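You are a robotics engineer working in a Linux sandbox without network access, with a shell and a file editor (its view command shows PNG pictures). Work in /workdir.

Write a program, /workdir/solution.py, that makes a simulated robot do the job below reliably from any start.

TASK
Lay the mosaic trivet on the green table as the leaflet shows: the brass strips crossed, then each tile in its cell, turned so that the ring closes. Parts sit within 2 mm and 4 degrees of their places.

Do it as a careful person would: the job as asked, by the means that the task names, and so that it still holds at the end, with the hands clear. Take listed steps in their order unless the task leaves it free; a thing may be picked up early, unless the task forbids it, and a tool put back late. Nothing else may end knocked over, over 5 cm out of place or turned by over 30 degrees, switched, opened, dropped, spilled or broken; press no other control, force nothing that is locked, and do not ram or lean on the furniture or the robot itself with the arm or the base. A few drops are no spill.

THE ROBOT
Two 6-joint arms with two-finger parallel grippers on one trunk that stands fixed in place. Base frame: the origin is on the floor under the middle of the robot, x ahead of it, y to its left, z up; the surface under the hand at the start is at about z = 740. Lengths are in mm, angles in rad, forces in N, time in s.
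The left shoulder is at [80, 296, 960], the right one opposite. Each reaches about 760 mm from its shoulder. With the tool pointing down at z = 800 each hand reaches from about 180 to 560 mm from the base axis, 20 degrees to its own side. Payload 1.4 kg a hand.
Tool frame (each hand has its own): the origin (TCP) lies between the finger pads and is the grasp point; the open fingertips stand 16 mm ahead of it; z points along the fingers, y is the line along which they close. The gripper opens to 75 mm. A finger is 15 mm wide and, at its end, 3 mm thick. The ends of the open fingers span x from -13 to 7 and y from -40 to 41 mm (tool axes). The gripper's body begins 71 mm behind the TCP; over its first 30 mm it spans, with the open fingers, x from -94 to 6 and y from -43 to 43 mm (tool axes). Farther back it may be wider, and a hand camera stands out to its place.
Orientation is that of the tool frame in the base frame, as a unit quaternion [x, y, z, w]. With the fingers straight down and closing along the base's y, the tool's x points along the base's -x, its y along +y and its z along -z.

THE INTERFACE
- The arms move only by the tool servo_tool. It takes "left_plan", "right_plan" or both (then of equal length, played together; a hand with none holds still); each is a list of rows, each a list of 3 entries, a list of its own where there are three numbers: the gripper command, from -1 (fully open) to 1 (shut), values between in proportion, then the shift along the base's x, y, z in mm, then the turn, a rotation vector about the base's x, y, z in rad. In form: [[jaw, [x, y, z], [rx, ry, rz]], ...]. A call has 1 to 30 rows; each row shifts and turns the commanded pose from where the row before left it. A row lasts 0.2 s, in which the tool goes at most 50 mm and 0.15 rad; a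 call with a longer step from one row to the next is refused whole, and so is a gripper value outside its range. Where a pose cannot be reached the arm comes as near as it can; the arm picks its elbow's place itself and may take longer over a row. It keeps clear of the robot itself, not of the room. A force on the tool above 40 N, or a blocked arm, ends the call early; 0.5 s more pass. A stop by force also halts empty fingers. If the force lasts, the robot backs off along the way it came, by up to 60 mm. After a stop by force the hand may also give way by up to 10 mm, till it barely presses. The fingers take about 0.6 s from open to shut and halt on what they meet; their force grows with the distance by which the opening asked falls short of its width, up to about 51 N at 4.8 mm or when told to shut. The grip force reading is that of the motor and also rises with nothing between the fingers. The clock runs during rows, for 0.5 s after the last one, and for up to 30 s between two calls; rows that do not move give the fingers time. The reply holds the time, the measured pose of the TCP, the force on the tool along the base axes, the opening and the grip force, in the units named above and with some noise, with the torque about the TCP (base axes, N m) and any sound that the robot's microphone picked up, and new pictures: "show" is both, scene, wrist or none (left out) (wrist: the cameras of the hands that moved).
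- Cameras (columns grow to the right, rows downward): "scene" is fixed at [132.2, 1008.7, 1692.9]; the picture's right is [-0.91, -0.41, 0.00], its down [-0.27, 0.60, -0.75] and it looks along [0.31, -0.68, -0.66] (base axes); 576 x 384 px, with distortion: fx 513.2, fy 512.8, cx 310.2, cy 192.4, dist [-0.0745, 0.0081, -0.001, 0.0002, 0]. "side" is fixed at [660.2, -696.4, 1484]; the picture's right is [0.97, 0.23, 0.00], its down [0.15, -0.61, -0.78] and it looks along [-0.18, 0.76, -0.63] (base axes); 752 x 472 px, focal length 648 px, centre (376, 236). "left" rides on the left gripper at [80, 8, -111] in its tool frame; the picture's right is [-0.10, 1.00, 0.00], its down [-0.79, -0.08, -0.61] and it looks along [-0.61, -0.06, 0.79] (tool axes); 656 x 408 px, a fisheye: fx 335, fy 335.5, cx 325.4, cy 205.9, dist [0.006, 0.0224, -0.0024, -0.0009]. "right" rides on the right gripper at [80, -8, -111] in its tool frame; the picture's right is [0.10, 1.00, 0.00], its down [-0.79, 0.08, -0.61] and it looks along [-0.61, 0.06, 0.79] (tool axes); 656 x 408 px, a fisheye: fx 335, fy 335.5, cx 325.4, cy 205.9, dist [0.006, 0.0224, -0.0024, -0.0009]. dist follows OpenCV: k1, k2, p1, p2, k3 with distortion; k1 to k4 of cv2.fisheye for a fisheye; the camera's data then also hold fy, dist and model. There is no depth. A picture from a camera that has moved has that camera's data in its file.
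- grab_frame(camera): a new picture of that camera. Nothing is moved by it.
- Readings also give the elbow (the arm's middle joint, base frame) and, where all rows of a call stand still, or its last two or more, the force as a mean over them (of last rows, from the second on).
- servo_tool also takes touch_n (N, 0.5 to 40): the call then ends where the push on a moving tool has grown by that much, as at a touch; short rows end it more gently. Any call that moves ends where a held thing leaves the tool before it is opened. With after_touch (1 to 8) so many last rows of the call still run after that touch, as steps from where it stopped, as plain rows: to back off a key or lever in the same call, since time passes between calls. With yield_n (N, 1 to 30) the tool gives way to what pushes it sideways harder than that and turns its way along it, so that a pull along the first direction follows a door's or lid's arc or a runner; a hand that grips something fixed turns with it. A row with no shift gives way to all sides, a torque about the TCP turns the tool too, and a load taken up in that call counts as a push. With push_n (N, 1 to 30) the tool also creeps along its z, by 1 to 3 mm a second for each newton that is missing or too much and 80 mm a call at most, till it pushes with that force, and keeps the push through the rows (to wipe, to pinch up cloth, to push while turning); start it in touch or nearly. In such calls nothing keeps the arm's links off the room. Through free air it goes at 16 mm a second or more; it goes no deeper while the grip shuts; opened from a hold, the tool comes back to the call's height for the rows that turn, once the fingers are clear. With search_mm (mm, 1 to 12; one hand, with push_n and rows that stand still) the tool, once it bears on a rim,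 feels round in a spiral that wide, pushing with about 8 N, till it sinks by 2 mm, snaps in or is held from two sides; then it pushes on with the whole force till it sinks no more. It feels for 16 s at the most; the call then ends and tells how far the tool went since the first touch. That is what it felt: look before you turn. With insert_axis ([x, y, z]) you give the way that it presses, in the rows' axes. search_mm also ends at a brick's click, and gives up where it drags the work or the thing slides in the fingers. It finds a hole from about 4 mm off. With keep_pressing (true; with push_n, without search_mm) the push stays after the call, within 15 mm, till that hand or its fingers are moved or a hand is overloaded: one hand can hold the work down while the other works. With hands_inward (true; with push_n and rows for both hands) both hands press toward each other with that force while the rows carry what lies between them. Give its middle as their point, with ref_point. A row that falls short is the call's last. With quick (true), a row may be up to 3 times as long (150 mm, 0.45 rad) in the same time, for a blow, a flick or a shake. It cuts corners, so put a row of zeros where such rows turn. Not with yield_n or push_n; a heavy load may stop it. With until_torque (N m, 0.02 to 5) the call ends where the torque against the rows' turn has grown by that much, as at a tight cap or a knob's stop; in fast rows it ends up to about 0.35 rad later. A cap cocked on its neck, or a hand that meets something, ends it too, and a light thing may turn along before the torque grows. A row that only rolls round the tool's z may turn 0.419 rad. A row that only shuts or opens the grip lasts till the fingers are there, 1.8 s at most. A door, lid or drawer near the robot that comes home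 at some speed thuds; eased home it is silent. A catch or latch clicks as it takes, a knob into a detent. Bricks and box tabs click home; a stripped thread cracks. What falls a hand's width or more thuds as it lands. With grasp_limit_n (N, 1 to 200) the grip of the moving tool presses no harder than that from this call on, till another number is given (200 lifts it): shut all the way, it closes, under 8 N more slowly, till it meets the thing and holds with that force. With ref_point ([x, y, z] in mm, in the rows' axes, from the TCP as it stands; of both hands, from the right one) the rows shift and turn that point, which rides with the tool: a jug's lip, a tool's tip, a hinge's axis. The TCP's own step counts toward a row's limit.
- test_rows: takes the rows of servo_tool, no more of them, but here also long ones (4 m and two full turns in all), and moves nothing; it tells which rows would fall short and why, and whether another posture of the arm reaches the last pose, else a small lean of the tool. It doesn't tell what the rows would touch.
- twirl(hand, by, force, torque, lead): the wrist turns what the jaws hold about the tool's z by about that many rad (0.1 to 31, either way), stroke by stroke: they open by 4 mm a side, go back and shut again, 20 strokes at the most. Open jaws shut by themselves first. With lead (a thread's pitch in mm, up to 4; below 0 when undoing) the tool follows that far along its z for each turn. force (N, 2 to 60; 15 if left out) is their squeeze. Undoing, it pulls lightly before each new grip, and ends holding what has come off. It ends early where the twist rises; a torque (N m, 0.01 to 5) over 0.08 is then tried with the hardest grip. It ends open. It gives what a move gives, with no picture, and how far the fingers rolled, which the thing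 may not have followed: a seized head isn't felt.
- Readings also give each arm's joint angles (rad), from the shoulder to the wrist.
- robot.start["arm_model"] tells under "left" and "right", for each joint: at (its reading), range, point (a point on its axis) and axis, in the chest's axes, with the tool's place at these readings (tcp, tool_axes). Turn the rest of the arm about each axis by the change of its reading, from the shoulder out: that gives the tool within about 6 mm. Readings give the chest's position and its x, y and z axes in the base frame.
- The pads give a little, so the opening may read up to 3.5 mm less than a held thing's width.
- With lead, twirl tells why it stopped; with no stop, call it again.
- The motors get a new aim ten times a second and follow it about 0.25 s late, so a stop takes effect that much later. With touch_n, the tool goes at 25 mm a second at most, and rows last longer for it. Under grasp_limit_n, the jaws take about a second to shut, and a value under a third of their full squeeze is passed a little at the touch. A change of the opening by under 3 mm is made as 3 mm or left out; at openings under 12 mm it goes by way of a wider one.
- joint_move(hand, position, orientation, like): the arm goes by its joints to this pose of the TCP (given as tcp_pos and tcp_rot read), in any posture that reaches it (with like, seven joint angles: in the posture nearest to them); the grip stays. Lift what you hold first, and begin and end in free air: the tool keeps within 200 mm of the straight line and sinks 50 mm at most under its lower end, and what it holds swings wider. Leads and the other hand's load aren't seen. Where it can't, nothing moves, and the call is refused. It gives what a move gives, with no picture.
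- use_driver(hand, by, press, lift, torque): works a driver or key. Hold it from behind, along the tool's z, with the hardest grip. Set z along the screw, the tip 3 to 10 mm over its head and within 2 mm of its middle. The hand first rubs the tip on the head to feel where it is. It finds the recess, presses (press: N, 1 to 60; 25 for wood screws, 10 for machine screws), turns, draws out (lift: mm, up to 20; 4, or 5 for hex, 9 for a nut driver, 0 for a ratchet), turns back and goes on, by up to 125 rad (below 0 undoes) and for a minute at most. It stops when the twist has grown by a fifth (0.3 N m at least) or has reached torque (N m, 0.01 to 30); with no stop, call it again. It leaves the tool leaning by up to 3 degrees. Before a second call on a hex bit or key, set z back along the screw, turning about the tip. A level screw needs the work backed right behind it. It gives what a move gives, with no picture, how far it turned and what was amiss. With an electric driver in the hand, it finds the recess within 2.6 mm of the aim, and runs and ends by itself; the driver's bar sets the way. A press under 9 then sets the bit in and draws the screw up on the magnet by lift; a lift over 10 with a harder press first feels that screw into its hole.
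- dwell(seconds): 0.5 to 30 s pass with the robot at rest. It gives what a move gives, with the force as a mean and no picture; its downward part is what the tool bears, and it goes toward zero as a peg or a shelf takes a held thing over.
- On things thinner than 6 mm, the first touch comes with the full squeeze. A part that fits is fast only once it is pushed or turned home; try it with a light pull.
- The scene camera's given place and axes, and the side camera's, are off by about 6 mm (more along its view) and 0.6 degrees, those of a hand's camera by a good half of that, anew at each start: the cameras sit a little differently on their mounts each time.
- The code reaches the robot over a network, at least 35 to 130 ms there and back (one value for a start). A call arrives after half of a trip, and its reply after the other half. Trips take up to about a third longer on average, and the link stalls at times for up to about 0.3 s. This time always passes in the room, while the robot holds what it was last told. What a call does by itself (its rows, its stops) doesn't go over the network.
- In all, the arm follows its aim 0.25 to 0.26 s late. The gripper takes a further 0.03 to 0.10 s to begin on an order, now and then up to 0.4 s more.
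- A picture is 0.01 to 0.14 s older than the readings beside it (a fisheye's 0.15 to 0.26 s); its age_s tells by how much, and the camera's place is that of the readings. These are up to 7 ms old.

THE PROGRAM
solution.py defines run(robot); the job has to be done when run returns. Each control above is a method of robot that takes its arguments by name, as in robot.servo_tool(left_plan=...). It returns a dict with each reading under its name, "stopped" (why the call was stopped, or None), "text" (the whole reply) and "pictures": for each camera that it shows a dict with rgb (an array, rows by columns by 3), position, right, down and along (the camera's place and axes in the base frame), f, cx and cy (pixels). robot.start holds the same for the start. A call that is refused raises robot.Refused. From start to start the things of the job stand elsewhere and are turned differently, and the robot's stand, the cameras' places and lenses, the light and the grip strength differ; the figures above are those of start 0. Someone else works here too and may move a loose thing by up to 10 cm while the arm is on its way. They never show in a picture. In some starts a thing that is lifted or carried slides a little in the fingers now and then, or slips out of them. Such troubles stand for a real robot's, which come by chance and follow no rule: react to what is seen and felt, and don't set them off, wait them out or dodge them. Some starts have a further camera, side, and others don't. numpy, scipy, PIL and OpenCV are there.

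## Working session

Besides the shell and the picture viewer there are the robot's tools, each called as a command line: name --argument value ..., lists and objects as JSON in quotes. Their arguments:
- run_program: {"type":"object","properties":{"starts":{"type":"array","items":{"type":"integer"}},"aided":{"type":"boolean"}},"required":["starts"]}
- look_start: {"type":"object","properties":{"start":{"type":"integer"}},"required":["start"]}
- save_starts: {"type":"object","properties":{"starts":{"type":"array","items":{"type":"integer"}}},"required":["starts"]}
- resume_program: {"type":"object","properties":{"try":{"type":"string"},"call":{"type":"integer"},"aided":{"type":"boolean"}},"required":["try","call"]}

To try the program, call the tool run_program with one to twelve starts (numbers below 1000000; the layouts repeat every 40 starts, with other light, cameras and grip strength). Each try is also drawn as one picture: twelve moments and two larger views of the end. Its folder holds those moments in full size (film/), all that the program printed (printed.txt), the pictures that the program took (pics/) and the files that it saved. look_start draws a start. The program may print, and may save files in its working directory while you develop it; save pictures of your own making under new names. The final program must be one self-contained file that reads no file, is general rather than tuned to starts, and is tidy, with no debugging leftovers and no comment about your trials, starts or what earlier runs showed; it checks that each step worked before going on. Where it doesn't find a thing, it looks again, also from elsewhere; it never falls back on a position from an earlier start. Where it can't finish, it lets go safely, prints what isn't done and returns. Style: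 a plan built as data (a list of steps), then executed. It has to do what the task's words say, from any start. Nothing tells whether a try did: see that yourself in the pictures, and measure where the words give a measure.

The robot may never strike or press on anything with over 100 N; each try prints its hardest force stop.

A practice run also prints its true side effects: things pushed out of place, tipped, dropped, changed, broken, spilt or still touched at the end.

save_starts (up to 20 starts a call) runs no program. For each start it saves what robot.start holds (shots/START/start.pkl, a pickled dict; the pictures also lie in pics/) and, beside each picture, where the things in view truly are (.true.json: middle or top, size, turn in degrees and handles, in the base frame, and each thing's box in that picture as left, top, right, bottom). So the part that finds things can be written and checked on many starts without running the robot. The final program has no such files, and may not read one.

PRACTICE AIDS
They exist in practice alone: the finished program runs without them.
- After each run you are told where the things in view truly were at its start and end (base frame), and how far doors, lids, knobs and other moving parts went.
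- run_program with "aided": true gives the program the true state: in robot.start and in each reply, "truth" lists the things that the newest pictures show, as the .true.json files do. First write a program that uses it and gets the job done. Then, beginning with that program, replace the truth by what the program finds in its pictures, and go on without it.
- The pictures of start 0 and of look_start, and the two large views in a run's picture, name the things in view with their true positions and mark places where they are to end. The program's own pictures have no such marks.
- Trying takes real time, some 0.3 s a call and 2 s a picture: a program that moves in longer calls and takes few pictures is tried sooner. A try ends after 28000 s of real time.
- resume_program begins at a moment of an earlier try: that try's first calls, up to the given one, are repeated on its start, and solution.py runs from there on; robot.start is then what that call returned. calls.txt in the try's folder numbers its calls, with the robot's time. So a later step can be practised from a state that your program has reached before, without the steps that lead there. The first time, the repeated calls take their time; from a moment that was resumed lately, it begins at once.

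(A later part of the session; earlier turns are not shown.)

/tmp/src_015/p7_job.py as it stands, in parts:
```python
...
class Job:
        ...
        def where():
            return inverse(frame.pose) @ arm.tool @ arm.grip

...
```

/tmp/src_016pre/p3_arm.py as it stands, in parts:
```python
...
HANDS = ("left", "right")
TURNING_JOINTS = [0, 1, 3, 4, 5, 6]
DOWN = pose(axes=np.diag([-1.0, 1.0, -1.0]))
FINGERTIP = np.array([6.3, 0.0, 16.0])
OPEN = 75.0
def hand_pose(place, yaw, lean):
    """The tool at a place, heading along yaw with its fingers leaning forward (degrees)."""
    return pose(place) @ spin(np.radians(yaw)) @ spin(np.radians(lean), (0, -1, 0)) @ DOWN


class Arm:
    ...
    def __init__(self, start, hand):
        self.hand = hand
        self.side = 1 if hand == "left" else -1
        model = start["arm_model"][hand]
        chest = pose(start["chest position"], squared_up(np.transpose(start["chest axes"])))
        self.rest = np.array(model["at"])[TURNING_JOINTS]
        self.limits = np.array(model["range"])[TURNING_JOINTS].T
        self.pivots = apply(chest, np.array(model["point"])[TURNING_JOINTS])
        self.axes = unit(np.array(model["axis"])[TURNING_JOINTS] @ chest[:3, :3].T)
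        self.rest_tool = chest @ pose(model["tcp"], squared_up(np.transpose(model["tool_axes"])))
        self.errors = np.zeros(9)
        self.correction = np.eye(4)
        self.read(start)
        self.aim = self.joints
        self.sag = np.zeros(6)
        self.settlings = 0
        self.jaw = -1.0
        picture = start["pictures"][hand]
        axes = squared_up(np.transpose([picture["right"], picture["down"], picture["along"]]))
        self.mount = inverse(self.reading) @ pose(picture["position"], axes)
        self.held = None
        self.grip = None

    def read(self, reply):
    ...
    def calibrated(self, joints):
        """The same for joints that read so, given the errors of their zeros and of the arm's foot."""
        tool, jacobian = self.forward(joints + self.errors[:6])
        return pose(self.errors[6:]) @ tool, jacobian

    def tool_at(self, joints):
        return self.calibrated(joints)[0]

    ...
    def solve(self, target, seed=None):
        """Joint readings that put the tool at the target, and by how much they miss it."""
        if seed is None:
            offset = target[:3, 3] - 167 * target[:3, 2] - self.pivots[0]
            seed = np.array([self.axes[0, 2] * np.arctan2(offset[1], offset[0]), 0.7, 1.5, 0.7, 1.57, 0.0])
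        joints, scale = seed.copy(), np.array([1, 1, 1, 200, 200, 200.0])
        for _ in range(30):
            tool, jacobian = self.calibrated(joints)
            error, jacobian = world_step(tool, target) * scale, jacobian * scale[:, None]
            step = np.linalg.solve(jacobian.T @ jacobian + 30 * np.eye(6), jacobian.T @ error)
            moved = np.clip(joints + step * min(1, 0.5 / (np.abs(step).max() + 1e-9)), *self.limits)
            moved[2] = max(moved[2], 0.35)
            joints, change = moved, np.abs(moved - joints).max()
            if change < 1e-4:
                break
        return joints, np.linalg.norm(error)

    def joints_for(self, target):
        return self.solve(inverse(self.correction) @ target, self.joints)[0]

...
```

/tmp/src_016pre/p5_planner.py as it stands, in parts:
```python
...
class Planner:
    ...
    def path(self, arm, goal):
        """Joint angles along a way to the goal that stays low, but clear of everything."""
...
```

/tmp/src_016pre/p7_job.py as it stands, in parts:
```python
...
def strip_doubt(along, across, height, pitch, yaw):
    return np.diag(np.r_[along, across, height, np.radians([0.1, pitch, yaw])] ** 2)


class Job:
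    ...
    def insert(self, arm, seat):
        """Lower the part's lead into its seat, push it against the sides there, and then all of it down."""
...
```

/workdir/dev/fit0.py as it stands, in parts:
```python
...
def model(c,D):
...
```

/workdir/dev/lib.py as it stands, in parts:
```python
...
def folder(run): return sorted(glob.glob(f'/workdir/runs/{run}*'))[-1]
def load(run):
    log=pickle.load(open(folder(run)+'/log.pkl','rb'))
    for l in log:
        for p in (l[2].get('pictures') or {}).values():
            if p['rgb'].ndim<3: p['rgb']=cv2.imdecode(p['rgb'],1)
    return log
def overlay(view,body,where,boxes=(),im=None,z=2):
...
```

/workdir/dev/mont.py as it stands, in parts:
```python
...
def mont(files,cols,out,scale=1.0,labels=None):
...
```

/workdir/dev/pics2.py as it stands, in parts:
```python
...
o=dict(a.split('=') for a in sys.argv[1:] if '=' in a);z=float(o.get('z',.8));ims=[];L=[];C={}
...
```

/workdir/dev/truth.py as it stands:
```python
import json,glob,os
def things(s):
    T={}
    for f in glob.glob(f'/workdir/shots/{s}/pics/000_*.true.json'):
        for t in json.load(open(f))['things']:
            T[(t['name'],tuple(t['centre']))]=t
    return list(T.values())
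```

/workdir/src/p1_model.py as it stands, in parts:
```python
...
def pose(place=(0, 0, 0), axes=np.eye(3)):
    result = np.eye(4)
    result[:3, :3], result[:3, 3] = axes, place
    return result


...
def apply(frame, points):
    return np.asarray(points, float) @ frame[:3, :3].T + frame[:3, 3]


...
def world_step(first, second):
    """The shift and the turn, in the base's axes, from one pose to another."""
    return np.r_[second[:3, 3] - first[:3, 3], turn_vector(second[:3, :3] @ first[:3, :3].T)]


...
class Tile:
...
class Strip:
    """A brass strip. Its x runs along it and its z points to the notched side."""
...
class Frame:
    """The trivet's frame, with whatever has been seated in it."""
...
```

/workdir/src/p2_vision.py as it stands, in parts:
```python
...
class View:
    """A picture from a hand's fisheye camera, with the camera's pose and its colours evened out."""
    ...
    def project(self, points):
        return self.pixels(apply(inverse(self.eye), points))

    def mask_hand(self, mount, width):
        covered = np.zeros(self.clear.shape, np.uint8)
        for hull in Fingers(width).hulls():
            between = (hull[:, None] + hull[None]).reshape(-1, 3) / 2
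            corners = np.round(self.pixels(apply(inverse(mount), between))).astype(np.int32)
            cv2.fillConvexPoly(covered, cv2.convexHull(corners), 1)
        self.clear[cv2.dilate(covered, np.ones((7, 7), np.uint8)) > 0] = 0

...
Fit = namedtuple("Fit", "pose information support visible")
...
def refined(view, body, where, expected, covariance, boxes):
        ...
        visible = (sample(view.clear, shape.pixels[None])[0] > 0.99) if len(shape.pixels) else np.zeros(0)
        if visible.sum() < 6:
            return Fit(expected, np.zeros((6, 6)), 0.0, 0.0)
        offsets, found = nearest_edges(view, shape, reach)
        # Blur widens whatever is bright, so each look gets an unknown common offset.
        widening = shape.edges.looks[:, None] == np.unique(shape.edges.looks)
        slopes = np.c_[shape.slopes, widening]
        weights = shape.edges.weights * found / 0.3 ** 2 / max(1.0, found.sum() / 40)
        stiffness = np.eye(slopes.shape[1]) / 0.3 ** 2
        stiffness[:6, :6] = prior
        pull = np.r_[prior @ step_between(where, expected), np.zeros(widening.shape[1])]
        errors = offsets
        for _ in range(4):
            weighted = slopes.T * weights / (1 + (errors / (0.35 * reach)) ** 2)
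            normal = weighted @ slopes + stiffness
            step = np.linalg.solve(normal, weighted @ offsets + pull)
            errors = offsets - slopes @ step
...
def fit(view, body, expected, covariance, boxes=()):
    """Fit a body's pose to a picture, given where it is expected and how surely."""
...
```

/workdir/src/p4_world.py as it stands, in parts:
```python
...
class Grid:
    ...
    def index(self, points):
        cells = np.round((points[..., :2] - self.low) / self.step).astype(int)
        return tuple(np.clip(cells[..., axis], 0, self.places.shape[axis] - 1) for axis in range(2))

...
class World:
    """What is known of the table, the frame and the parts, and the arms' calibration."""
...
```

```bash
cd /workdir && python - <<'E'
p='/workdir/src/p3_arm.py'
s=open(p).read()
s=s.replace("""        self.limits = np.array(model["range"])[TURNING_JOINTS].T
""","""        self.limits = np.array(model["range"])[TURNING_JOINTS].T
        self.limits[0, ELBOW] = 0.4
""")
s=s.replace("""TURNING_JOINTS = [0, 1, 3, 4, 5, 6]
""","""TURNING_JOINTS = [0, 1, 3, 4, 5, 6]
ELBOW = 2
""")
a=s.index("        joints, scale = seed.copy()")
b=s.index("    def joints_for")
s=s[:a]+'''        joints, scale = np.clip(seed, *self.limits), np.array([1, 1, 1, 200, 200, 200.0])
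        for _ in range(30):
            tool, jacobian = self.calibrated(joints)
            error, jacobian = world_step(tool, target) * scale, jacobian * scale[:, None]
            free = np.ones(6, bool)
            for _ in range(2):
                usable = jacobian * free
                step = np.linalg.solve(usable.T @ usable + 30 * np.eye(6), usable.T @ error)
                free &= np.where(step < 0, joints > self.limits[0], joints < self.limits[1])
            moved = np.clip(joints + step * min(1, 0.5 / (np.abs(step).max() + 1e-9)), *self.limits)
            joints, change = moved, np.abs(moved - joints).max()
            if change < 1e-4:
                break
        return joints, np.linalg.norm(error)

'''+s[b:]
open(p,'w').write(s)
E
cd dev && cat > bench.py <<'E'
from lib import *
def cases(run,kind,by=None):
    log=load(run)
    for a in pickle.load(open(folder(run)+'/fitargs.pkl','rb')):
        if a['kind'][0]!=kind or (by and not any(b in a['by'] for b in by)): continue
        n,h,m,w=a['origin']
        if n is None: continue
        v=View(log[n][2]['pictures'][h],a['eye']);v.mask_hand(m,w)
        if kind=='strip': body=Strip(a['expected'])
        elif kind=='tile': body=Tile(a['kind'][1])
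        else:
            body=Frame()
            for c,s in a['kind'][1]:
                p=Tile(c) if c else Strip(s);p.seat=s;body.parts.append(p)
        yield n,v,body,a
E
cat > t16.py <<'E'
from bench import *
import bench,lib
for s in range(4):
    for n,v,b,a in cases(f'016_start{s}','strip',['sight_part']):
        if a['cov'][0,0]<4: continue
        out=[]
        for wid in (0.3,1.5):
            Strip.widening=wid
            e=a['expected'].copy();
            seen=fit(v,b,e,strip_doubt(8,5,5,.3,3),a['boxes']);out.append('%.2f %s'%(seen.support,seen.pose[:3,3].round(1)))
        print(s,n,a['expected'][:3,3].round(1),*out,sep='  ')
E
cd .. && sed -i 's|stiffness = np.eye(slopes.shape\[1\]) / 0.3 \*\* 2|stiffness = np.eye(slopes.shape[1]) / getattr(body, "widening", 0.3) ** 2|' src/p2_vision.py && cd dev && python t16.py
python - <<'E'
import sys;sys.path.insert(0,'/workdir/dev')
from lib import *
arm=World(load('009_start0')[0][2]).arms['left']
for r in (600,640,660,700,760):
    T=hand_pose((80+r,296,790),0,28);j,m=arm.solve(T);print(r,j.round(2),round(m,1),arm.tool_at(j)[:3,3].round(),np.degrees(np.arcsin(-arm.tool_at(j)[2,0])).round())
E
```

```text
600 [0.01 1.38 0.4  0.84 1.57 0.01] 9.9 [674. 296. 789.] 30.0
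640 [0.01 1.4  0.4  0.72 1.57 0.01] 35.7 [697. 296. 788.] 36.0
660 [0.01 1.41 0.4  0.66 1.57 0.01] 48.9 [708. 296. 787.] 38.0
700 [0.01 1.43 0.4  0.54 1.57 0.01] 75.9 [728. 296. 787.] 44.0
760 [0.01 1.47 0.4  0.38 1.57 0.  ] 118.2 [754. 296. 788.] 51.0Traceback (most recent call last):
  File "/workdir/dev/t16.py", line 10, in <module>
    seen=fit(v,b,e,strip_doubt(8,5,5,.3,3),a['boxes']);out.append('%.2f %s'%(seen.support,seen.pose[:3,3].round(1)))
  File "/workdir/src/p2_vision.py", line 200, in fit
    dbg_fit(view, body, expected, covariance, boxes, best)  #D
    ~~~~~~~^^^^^^^^^^^^^^^^^^^^^^^^^^^^^^^^^^^^^^^^^^^^^^^
  File "/workdir/dev/hook.py", line 57, in dbg_fit
    f = _s._getframe(2); names = [f.f_code.co_name, f.f_back.f_code.co_name]
                                                    ^^^^^^^^^^^^^^^
AttributeError: 'NoneType' object has no attribute 'f_code'
```

```bash
cd /workdir/dev && sed -i 's/names = \[f.f_code.co_name, f.f_back.f_code.co_name\]/names = [f.f_code.co_name, f.f_back and f.f_back.f_code.co_name]/' hook.py && python t16.py
```

```text
0  18  [509.4 -23.  755.3]  0.80 [510.4 -25.1 753.1]  0.79 [510.4 -25.1 753.1]
0  46  [506.1 -56.9 755.4]  0.85 [516.3 -61.6 748.6]  0.85 [516.1 -61.5 748.8]
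0  76  [508.  -60.9 754.2]  0.85 [510.9 -58.9 757.1]  0.85 [509.9 -59.  757.6]
0  100  [510.2 -99.5 753.8]  0.56 [525.1 -93.4 746.4]  0.58 [524.1 -93.5 746.8]
0  162  [ 509.9 -133.9  753.3]  0.88 [ 533.1 -140.9  741.9]  0.88 [ 533.2 -140.9  741.8]
0  193  [ 510.1 -133.4  753.2]  0.80 [ 527.4 -140.   746. ]  0.80 [ 527.1 -139.9  746.1]
0  219  [278.9 259.7 747.1]  0.88 [277.7 259.4 746.1]  0.87 [277.7 259.6 746.3]
1  18  [ 390.4 -114.   748.4]  0.82 [ 390.8 -114.5  747.2]  0.80 [ 390.5 -114.4  747.4]
1  42  [ 474.1 -169.9  753. ]  0.82 [ 476.9 -169.5  753.5]  0.82 [ 476.9 -169.5  753.5]
1  67  [ 476.1 -245.6  753. ]  0.87 [ 477.7 -245.   751. ]  0.87 [ 477.7 -245.   751. ]
1  105  [ 475.3 -207.5  753.4]  0.90 [ 475.6 -208.1  754.3]  0.90 [ 475.6 -208.1  754.3]
2  18  [ 481.8 -213.5  752.8]  0.88 [ 483.7 -212.5  752.1]  0.88 [ 483.6 -212.5  752.3]
2  42  [278.2 -66.8 746.2]  0.88 [275.6 -75.2 750.8]  0.88 [275.6 -75.2 750.8]
2  66  [ 466.2 -286.2  751.8]  0.88 [ 466.7 -286.8  750.4]  0.91 [ 466.5 -286.8  750.5]
2  90  [ 458.1 -324.9  752.1]  0.92 [ 459.7 -323.2  750.5]  0.92 [ 459.5 -323.2  750.7]
3  18  [343.  -91.1 758.1]  0.91 [343.4 -91.3 757.3]  0.91 [343.3 -91.3 757.4]
3  42  [ 340.1 -126.   758.5]  0.93 [ 340.5 -126.4  757.5]  0.95 [ 340.5 -126.4  757.5]
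3  66  [ 336.6 -159.9  759. ]  0.88 [ 338.3 -158.8  755.6]  0.87 [ 337.9 -158.8  756.2]
3  92  [ 335.5 -186.6  753.8]  0.95 [ 337.9 -188.   755.2]  0.96 [ 337.8 -188.   755.6]
3  107  [306.5  60.9 749.3]  0.62 [308.1  52.9 747.3]  0.64 [308.   53.  747.4]
```

```bash
cd /workdir/dev && cat > t17.py <<'E'
from bench import *
ims=[];L=[]
for n,v,b,a in cases('016_start0','strip',['sight_part']):
    if n in (46,162,49,165):
        seen=Fit(*a['best'])
        z=3.2;im=overlay(v,b,seen.pose,a['boxes'],z=z);raw=cv2.resize(np.clip(v.rgb[...,::-1]*1.3,0,255).astype(np.uint8),None,fx=z,fy=z,interpolation=cv2.INTER_CUBIC)
        c=v.project(apply(seen.pose,[(-83,0,0),(83,0,0)])).mean(0)*z
        x,y=np.clip(c-[95,400],0,np.array(im.shape[1::-1])-[190,800]).astype(int)
        ims+= [im[y:y+800,x:x+190][::-1,::-1].copy(),raw[y:y+800,x:x+190][::-1,::-1].copy()];L+=[str(n),'']
mont(ims,8,'/workdir/view/a.png',1,L)
E
python t17.py
```

```text
(no output)
```

View /workdir/view/a.png

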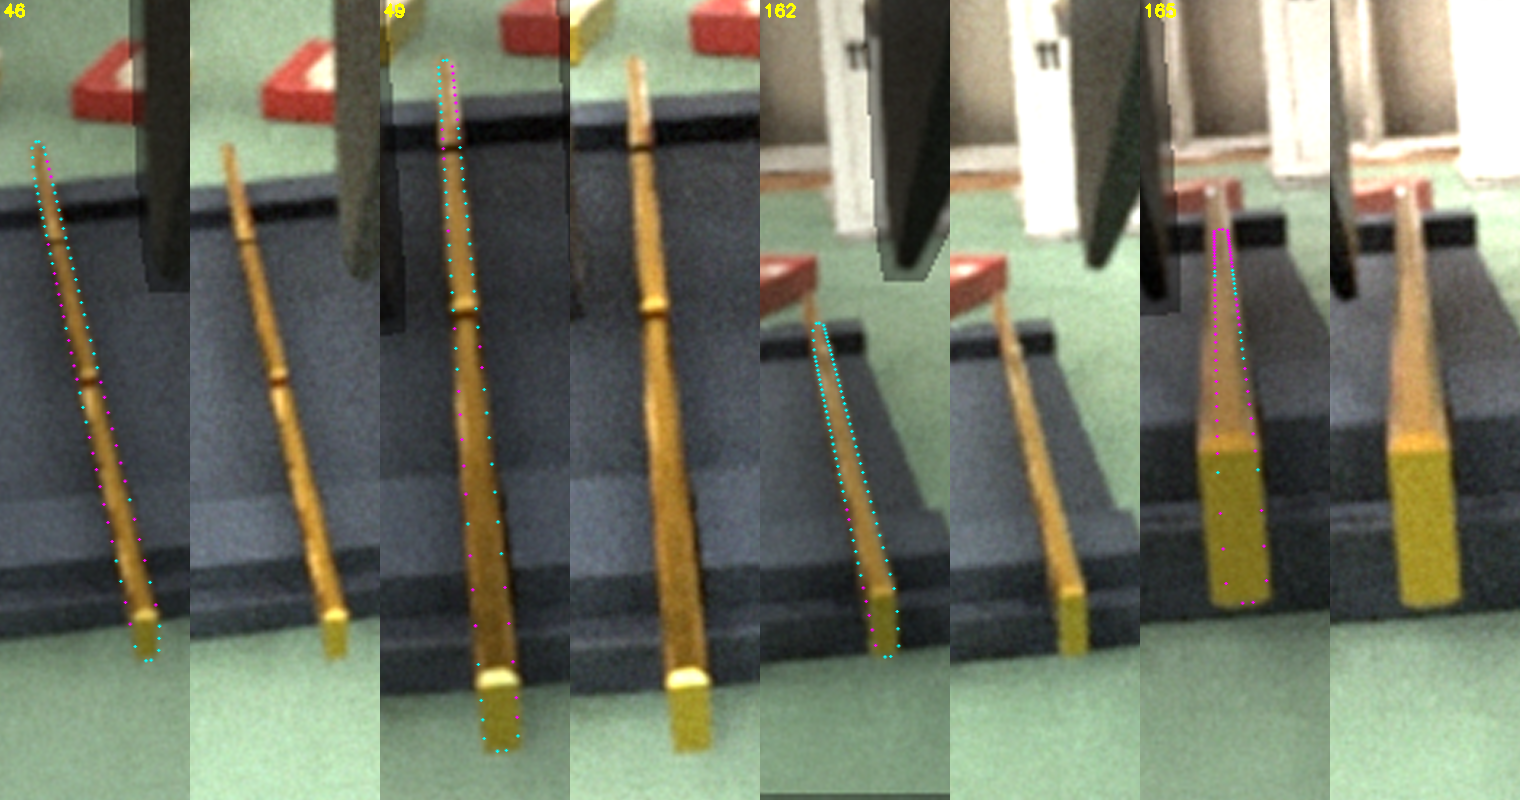

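```bash
cd /workdir/dev && python - <<'E'
import truth,numpy as np
for n in range(30):
    T=truth.things(n)
    if not T: continue
    odd=[(t['centre'],t['yaw'],t['tilt'],t['size'],t['foot_top_z']) for t in T if t['name']=='brass strip' and (t['centre'][2]!=753 or t['tilt'])]
    far=[(t['name'][:3],round(min(np.hypot(t['centre'][0]-80,t['centre'][1]-s*296) for s in(1,-1)))) for t in T if 'tile' in t['name']]
    oddt=[(t['name'],t['centre'],t['tilt']) for t in T if 'tile' in t['name'] and (t['centre'][2]!=746 or t['tilt'])]
    print(n,[(o[0],o[1],o[2],o[4]) for o in odd],[f for f in far if f[1]>655],oddt or '')
E
python pics2.py 009s19:4,5 009s20:5,6 z=1.2 c=2 raw 2>&1 | tail -1
```

```text
0 [([510.0, -95.0, 753.0], 1.0, 180, [748.0, 758.0]), ([510.0, -131.0, 753.0], 1.0, 180, [748.0, 758.0])] [('yel', 657)] 
1 [([391.0, -109.0, 745.0], -179.0, 0, [740.0, 750.0]), ([475.0, -208.0, 753.0], 0.0, 180, [748.0, 758.0]), ([475.0, -244.0, 753.0], 0.0, 180, [748.0, 758.0])] [] 
2 [([278.0, -68.0, 745.0], -108.0, 0, [740.0, 750.0]), ([466.0, -284.0, 753.0], -10.0, 180, [748.0, 758.0]), ([460.0, -319.0, 753.0], -10.0, 180, [748.0, 758.0])] [] 
3 [([341.0, -155.0, 753.0], -4.0, 180, [748.0, 758.0]), ([338.0, -191.0, 753.0], -4.0, 180, [748.0, 758.0])] [] 
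4 [([370.0, -107.0, 745.0], 122.0, 0, [740.0, 750.0]), ([556.0, -197.0, 753.0], -6.0, 180, [748.0, 758.0]), ([553.0, -233.0, 753.0], -6.0, 180, [748.0, 758.0])] [] 
6 [([478.0, -158.0, 745.0], -8.0, 0, [740.0, 750.0]), ([491.0, -271.0, 753.0], -1.0, 180, [748.0, 758.0]), ([491.0, -307.0, 753.0], -1.0, 180, [748.0, 758.0])] [('ora', 707)] 
7 [([503.0, -210.0, 745.0], -175.0, 0, [740.0, 750.0]), ([498.0, -419.0, 745.0], -3.0, 0, [740.0, 750.0]), ([457.0, -334.0, 753.0], -1.0, 180, [748.0, 758.0]), ([456.0, -370.0, 753.0], -1.0, 180, [748.0, 758.0])] [('tea', 684)] 
8 [([389.0, -305.0, 745.0], 16.0, 0, [740.0, 750.0]), ([594.0, -290.0, 745.0], 169.0, 0, [740.0, 750.0]), ([416.0, -198.0, 753.0], -6.0, 180, [748.0, 758.0]), ([413.0, -234.0, 753.0], -6.0, 180, [748.0, 758.0])] [('ora', 656)] 
9 [([333.0, -115.0, 745.0], 114.0, 0, [740.0, 750.0]), ([476.0, -194.0, 753.0], -4.0, 180, [748.0, 758.0]), ([474.0, -230.0, 753.0], -4.0, 180, [748.0, 758.0])] [] 
10 [([436.0, -337.0, 745.0], -1.0, 0, [740.0, 750.0]), ([442.0, -255.0, 753.0], -2.0, 180, [748.0, 758.0]), ([441.0, -291.0, 753.0], -2.0, 180, [748.0, 758.0])] [] 
11 [([480.0, -212.0, 745.0], -177.0, 0, [740.0, 750.0]), ([475.0, -308.0, 753.0], 0.0, 180, [748.0, 758.0]), ([475.0, -344.0, 753.0], 0.0, 180, [748.0, 758.0])] [] 
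13 [([587.0, -433.0, 745.0], 178.0, 0, [740.0, 750.0]), ([580.0, -402.0, 745.0], 1.0, 0, [740.0, 750.0]), ([455.0, -333.0, 753.0], 0.0, 180, [748.0, 758.0]), ([455.0, -369.0, 753.0], 0.0, 180, [748.0, 758.0])] [] 
14 [([320.0, -57.0, 745.0], -65.0, 0, [740.0, 750.0]), ([518.0, -165.0, 745.0], -8.0, 0, [740.0, 750.0]), ([459.0, -250.0, 753.0], -3.0, 180, [748.0, 758.0]), ([457.0, -286.0, 753.0], -3.0, 180, [748.0, 758.0])] [] 
15 [([349.0, -49.0, 745.0], 135.0, 0, [740.0, 750.0]), ([538.0, -292.0, 753.0], 12.0, 180, [748.0, 758.0]), ([546.0, -327.0, 753.0], 12.0, 180, [748.0, 758.0])] [('ora', 689)] 
17 [([308.0, -174.0, 745.0], 168.0, 0, [740.0, 750.0]), ([659.0, 40.0, 745.0], -86.0, 0, [740.0, 750.0]), ([499.0, -200.0, 753.0], -2.0, 180, [748.0, 758.0]), ([498.0, -236.0, 753.0], -2.0, 180, [748.0, 758.0])] [] 
18 [([302.0, -56.0, 745.0], 82.0, 0, [740.0, 750.0]), ([492.0, -160.0, 745.0], -8.0, 0, [740.0, 750.0]), ([400.0, -262.0, 753.0], -2.0, 180, [748.0, 758.0]), ([399.0, -298.0, 753.0], -2.0, 180, [748.0, 758.0])] [] 
19 [([367.0, -212.0, 752.0], 175.0, 5, [740.0, 765.0]), ([441.0, -289.0, 753.0], -3.0, 180, [748.0, 758.0]), ([439.0, -325.0, 753.0], -3.0, 180, [748.0, 758.0])] [] 
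20 [([371.0, -142.0, 741.0], -137.0, 90, [740.0, 743.0]), ([428.0, -306.0, 745.0], 2.0, 0, [740.0, 750.0]), ([488.0, -209.0, 753.0], 8.0, 180, [748.0, 758.0]), ([493.0, -245.0, 753.0], 8.0, 180, [748.0, 758.0])] [] 
21 [([416.0, -172.0, 745.0], -179.0, 0, [740.0, 750.0]), ([354.0, 0.0, 745.0], 95.0, 0, [740.0, 750.0]), ([394.0, -288.0, 753.0], 10.0, 180, [748.0, 758.0]), ([400.0, -324.0, 753.0], 10.0, 180, [748.0, 758.0])] [] 
22 [([454.0, -225.0, 753.0], -8.0, 180, [748.0, 758.0]), ([449.0, -261.0, 753.0], -8.0, 180, [748.0, 758.0])] [] 
24 [([342.0, -145.0, 745.0], 73.0, 0, [740.0, 750.0]), ([473.0, -289.0, 753.0], -2.0, 180, [748.0, 758.0]), ([472.0, -325.0, 753.0], -2.0, 180, [748.0, 758.0])] [] 
26 [([259.0, -72.0, 745.0], 74.0, 0, [740.0, 750.0]), ([481.0, -257.0, 753.0], 0.0, 180, [748.0, 758.0]), ([480.0, -293.0, 753.0], 0.0, 180, [748.0, 758.0])] [('tea', 672)] 
27 [([494.0, -207.0, 745.0], -177.0, 0, [740.0, 750.0]), ([420.0, -321.0, 753.0], -6.0, 180, [748.0, 758.0]), ([416.0, -357.0, 753.0], -6.0, 180, [748.0, 758.0])] [] 
28 [([306.0, -32.0, 745.0], -64.0, 0, [740.0, 750.0]), ([484.0, -201.0, 753.0], -15.0, 180, [748.0, 758.0]), ([474.0, -236.0, 753.0], -15.0, 180, [748.0, 758.0])] [] 
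29 [([447.0, -138.0, 753.0], 19.0, 180, [748.0, 758.0]), ([459.0, -172.0, 753.0], 19.0, 180, [748.0, 758.0])] [] 
FileNotFoundError: [Errno 2] No such file or directory: '/workdir/runs/009_start19/fits.pkl'
```

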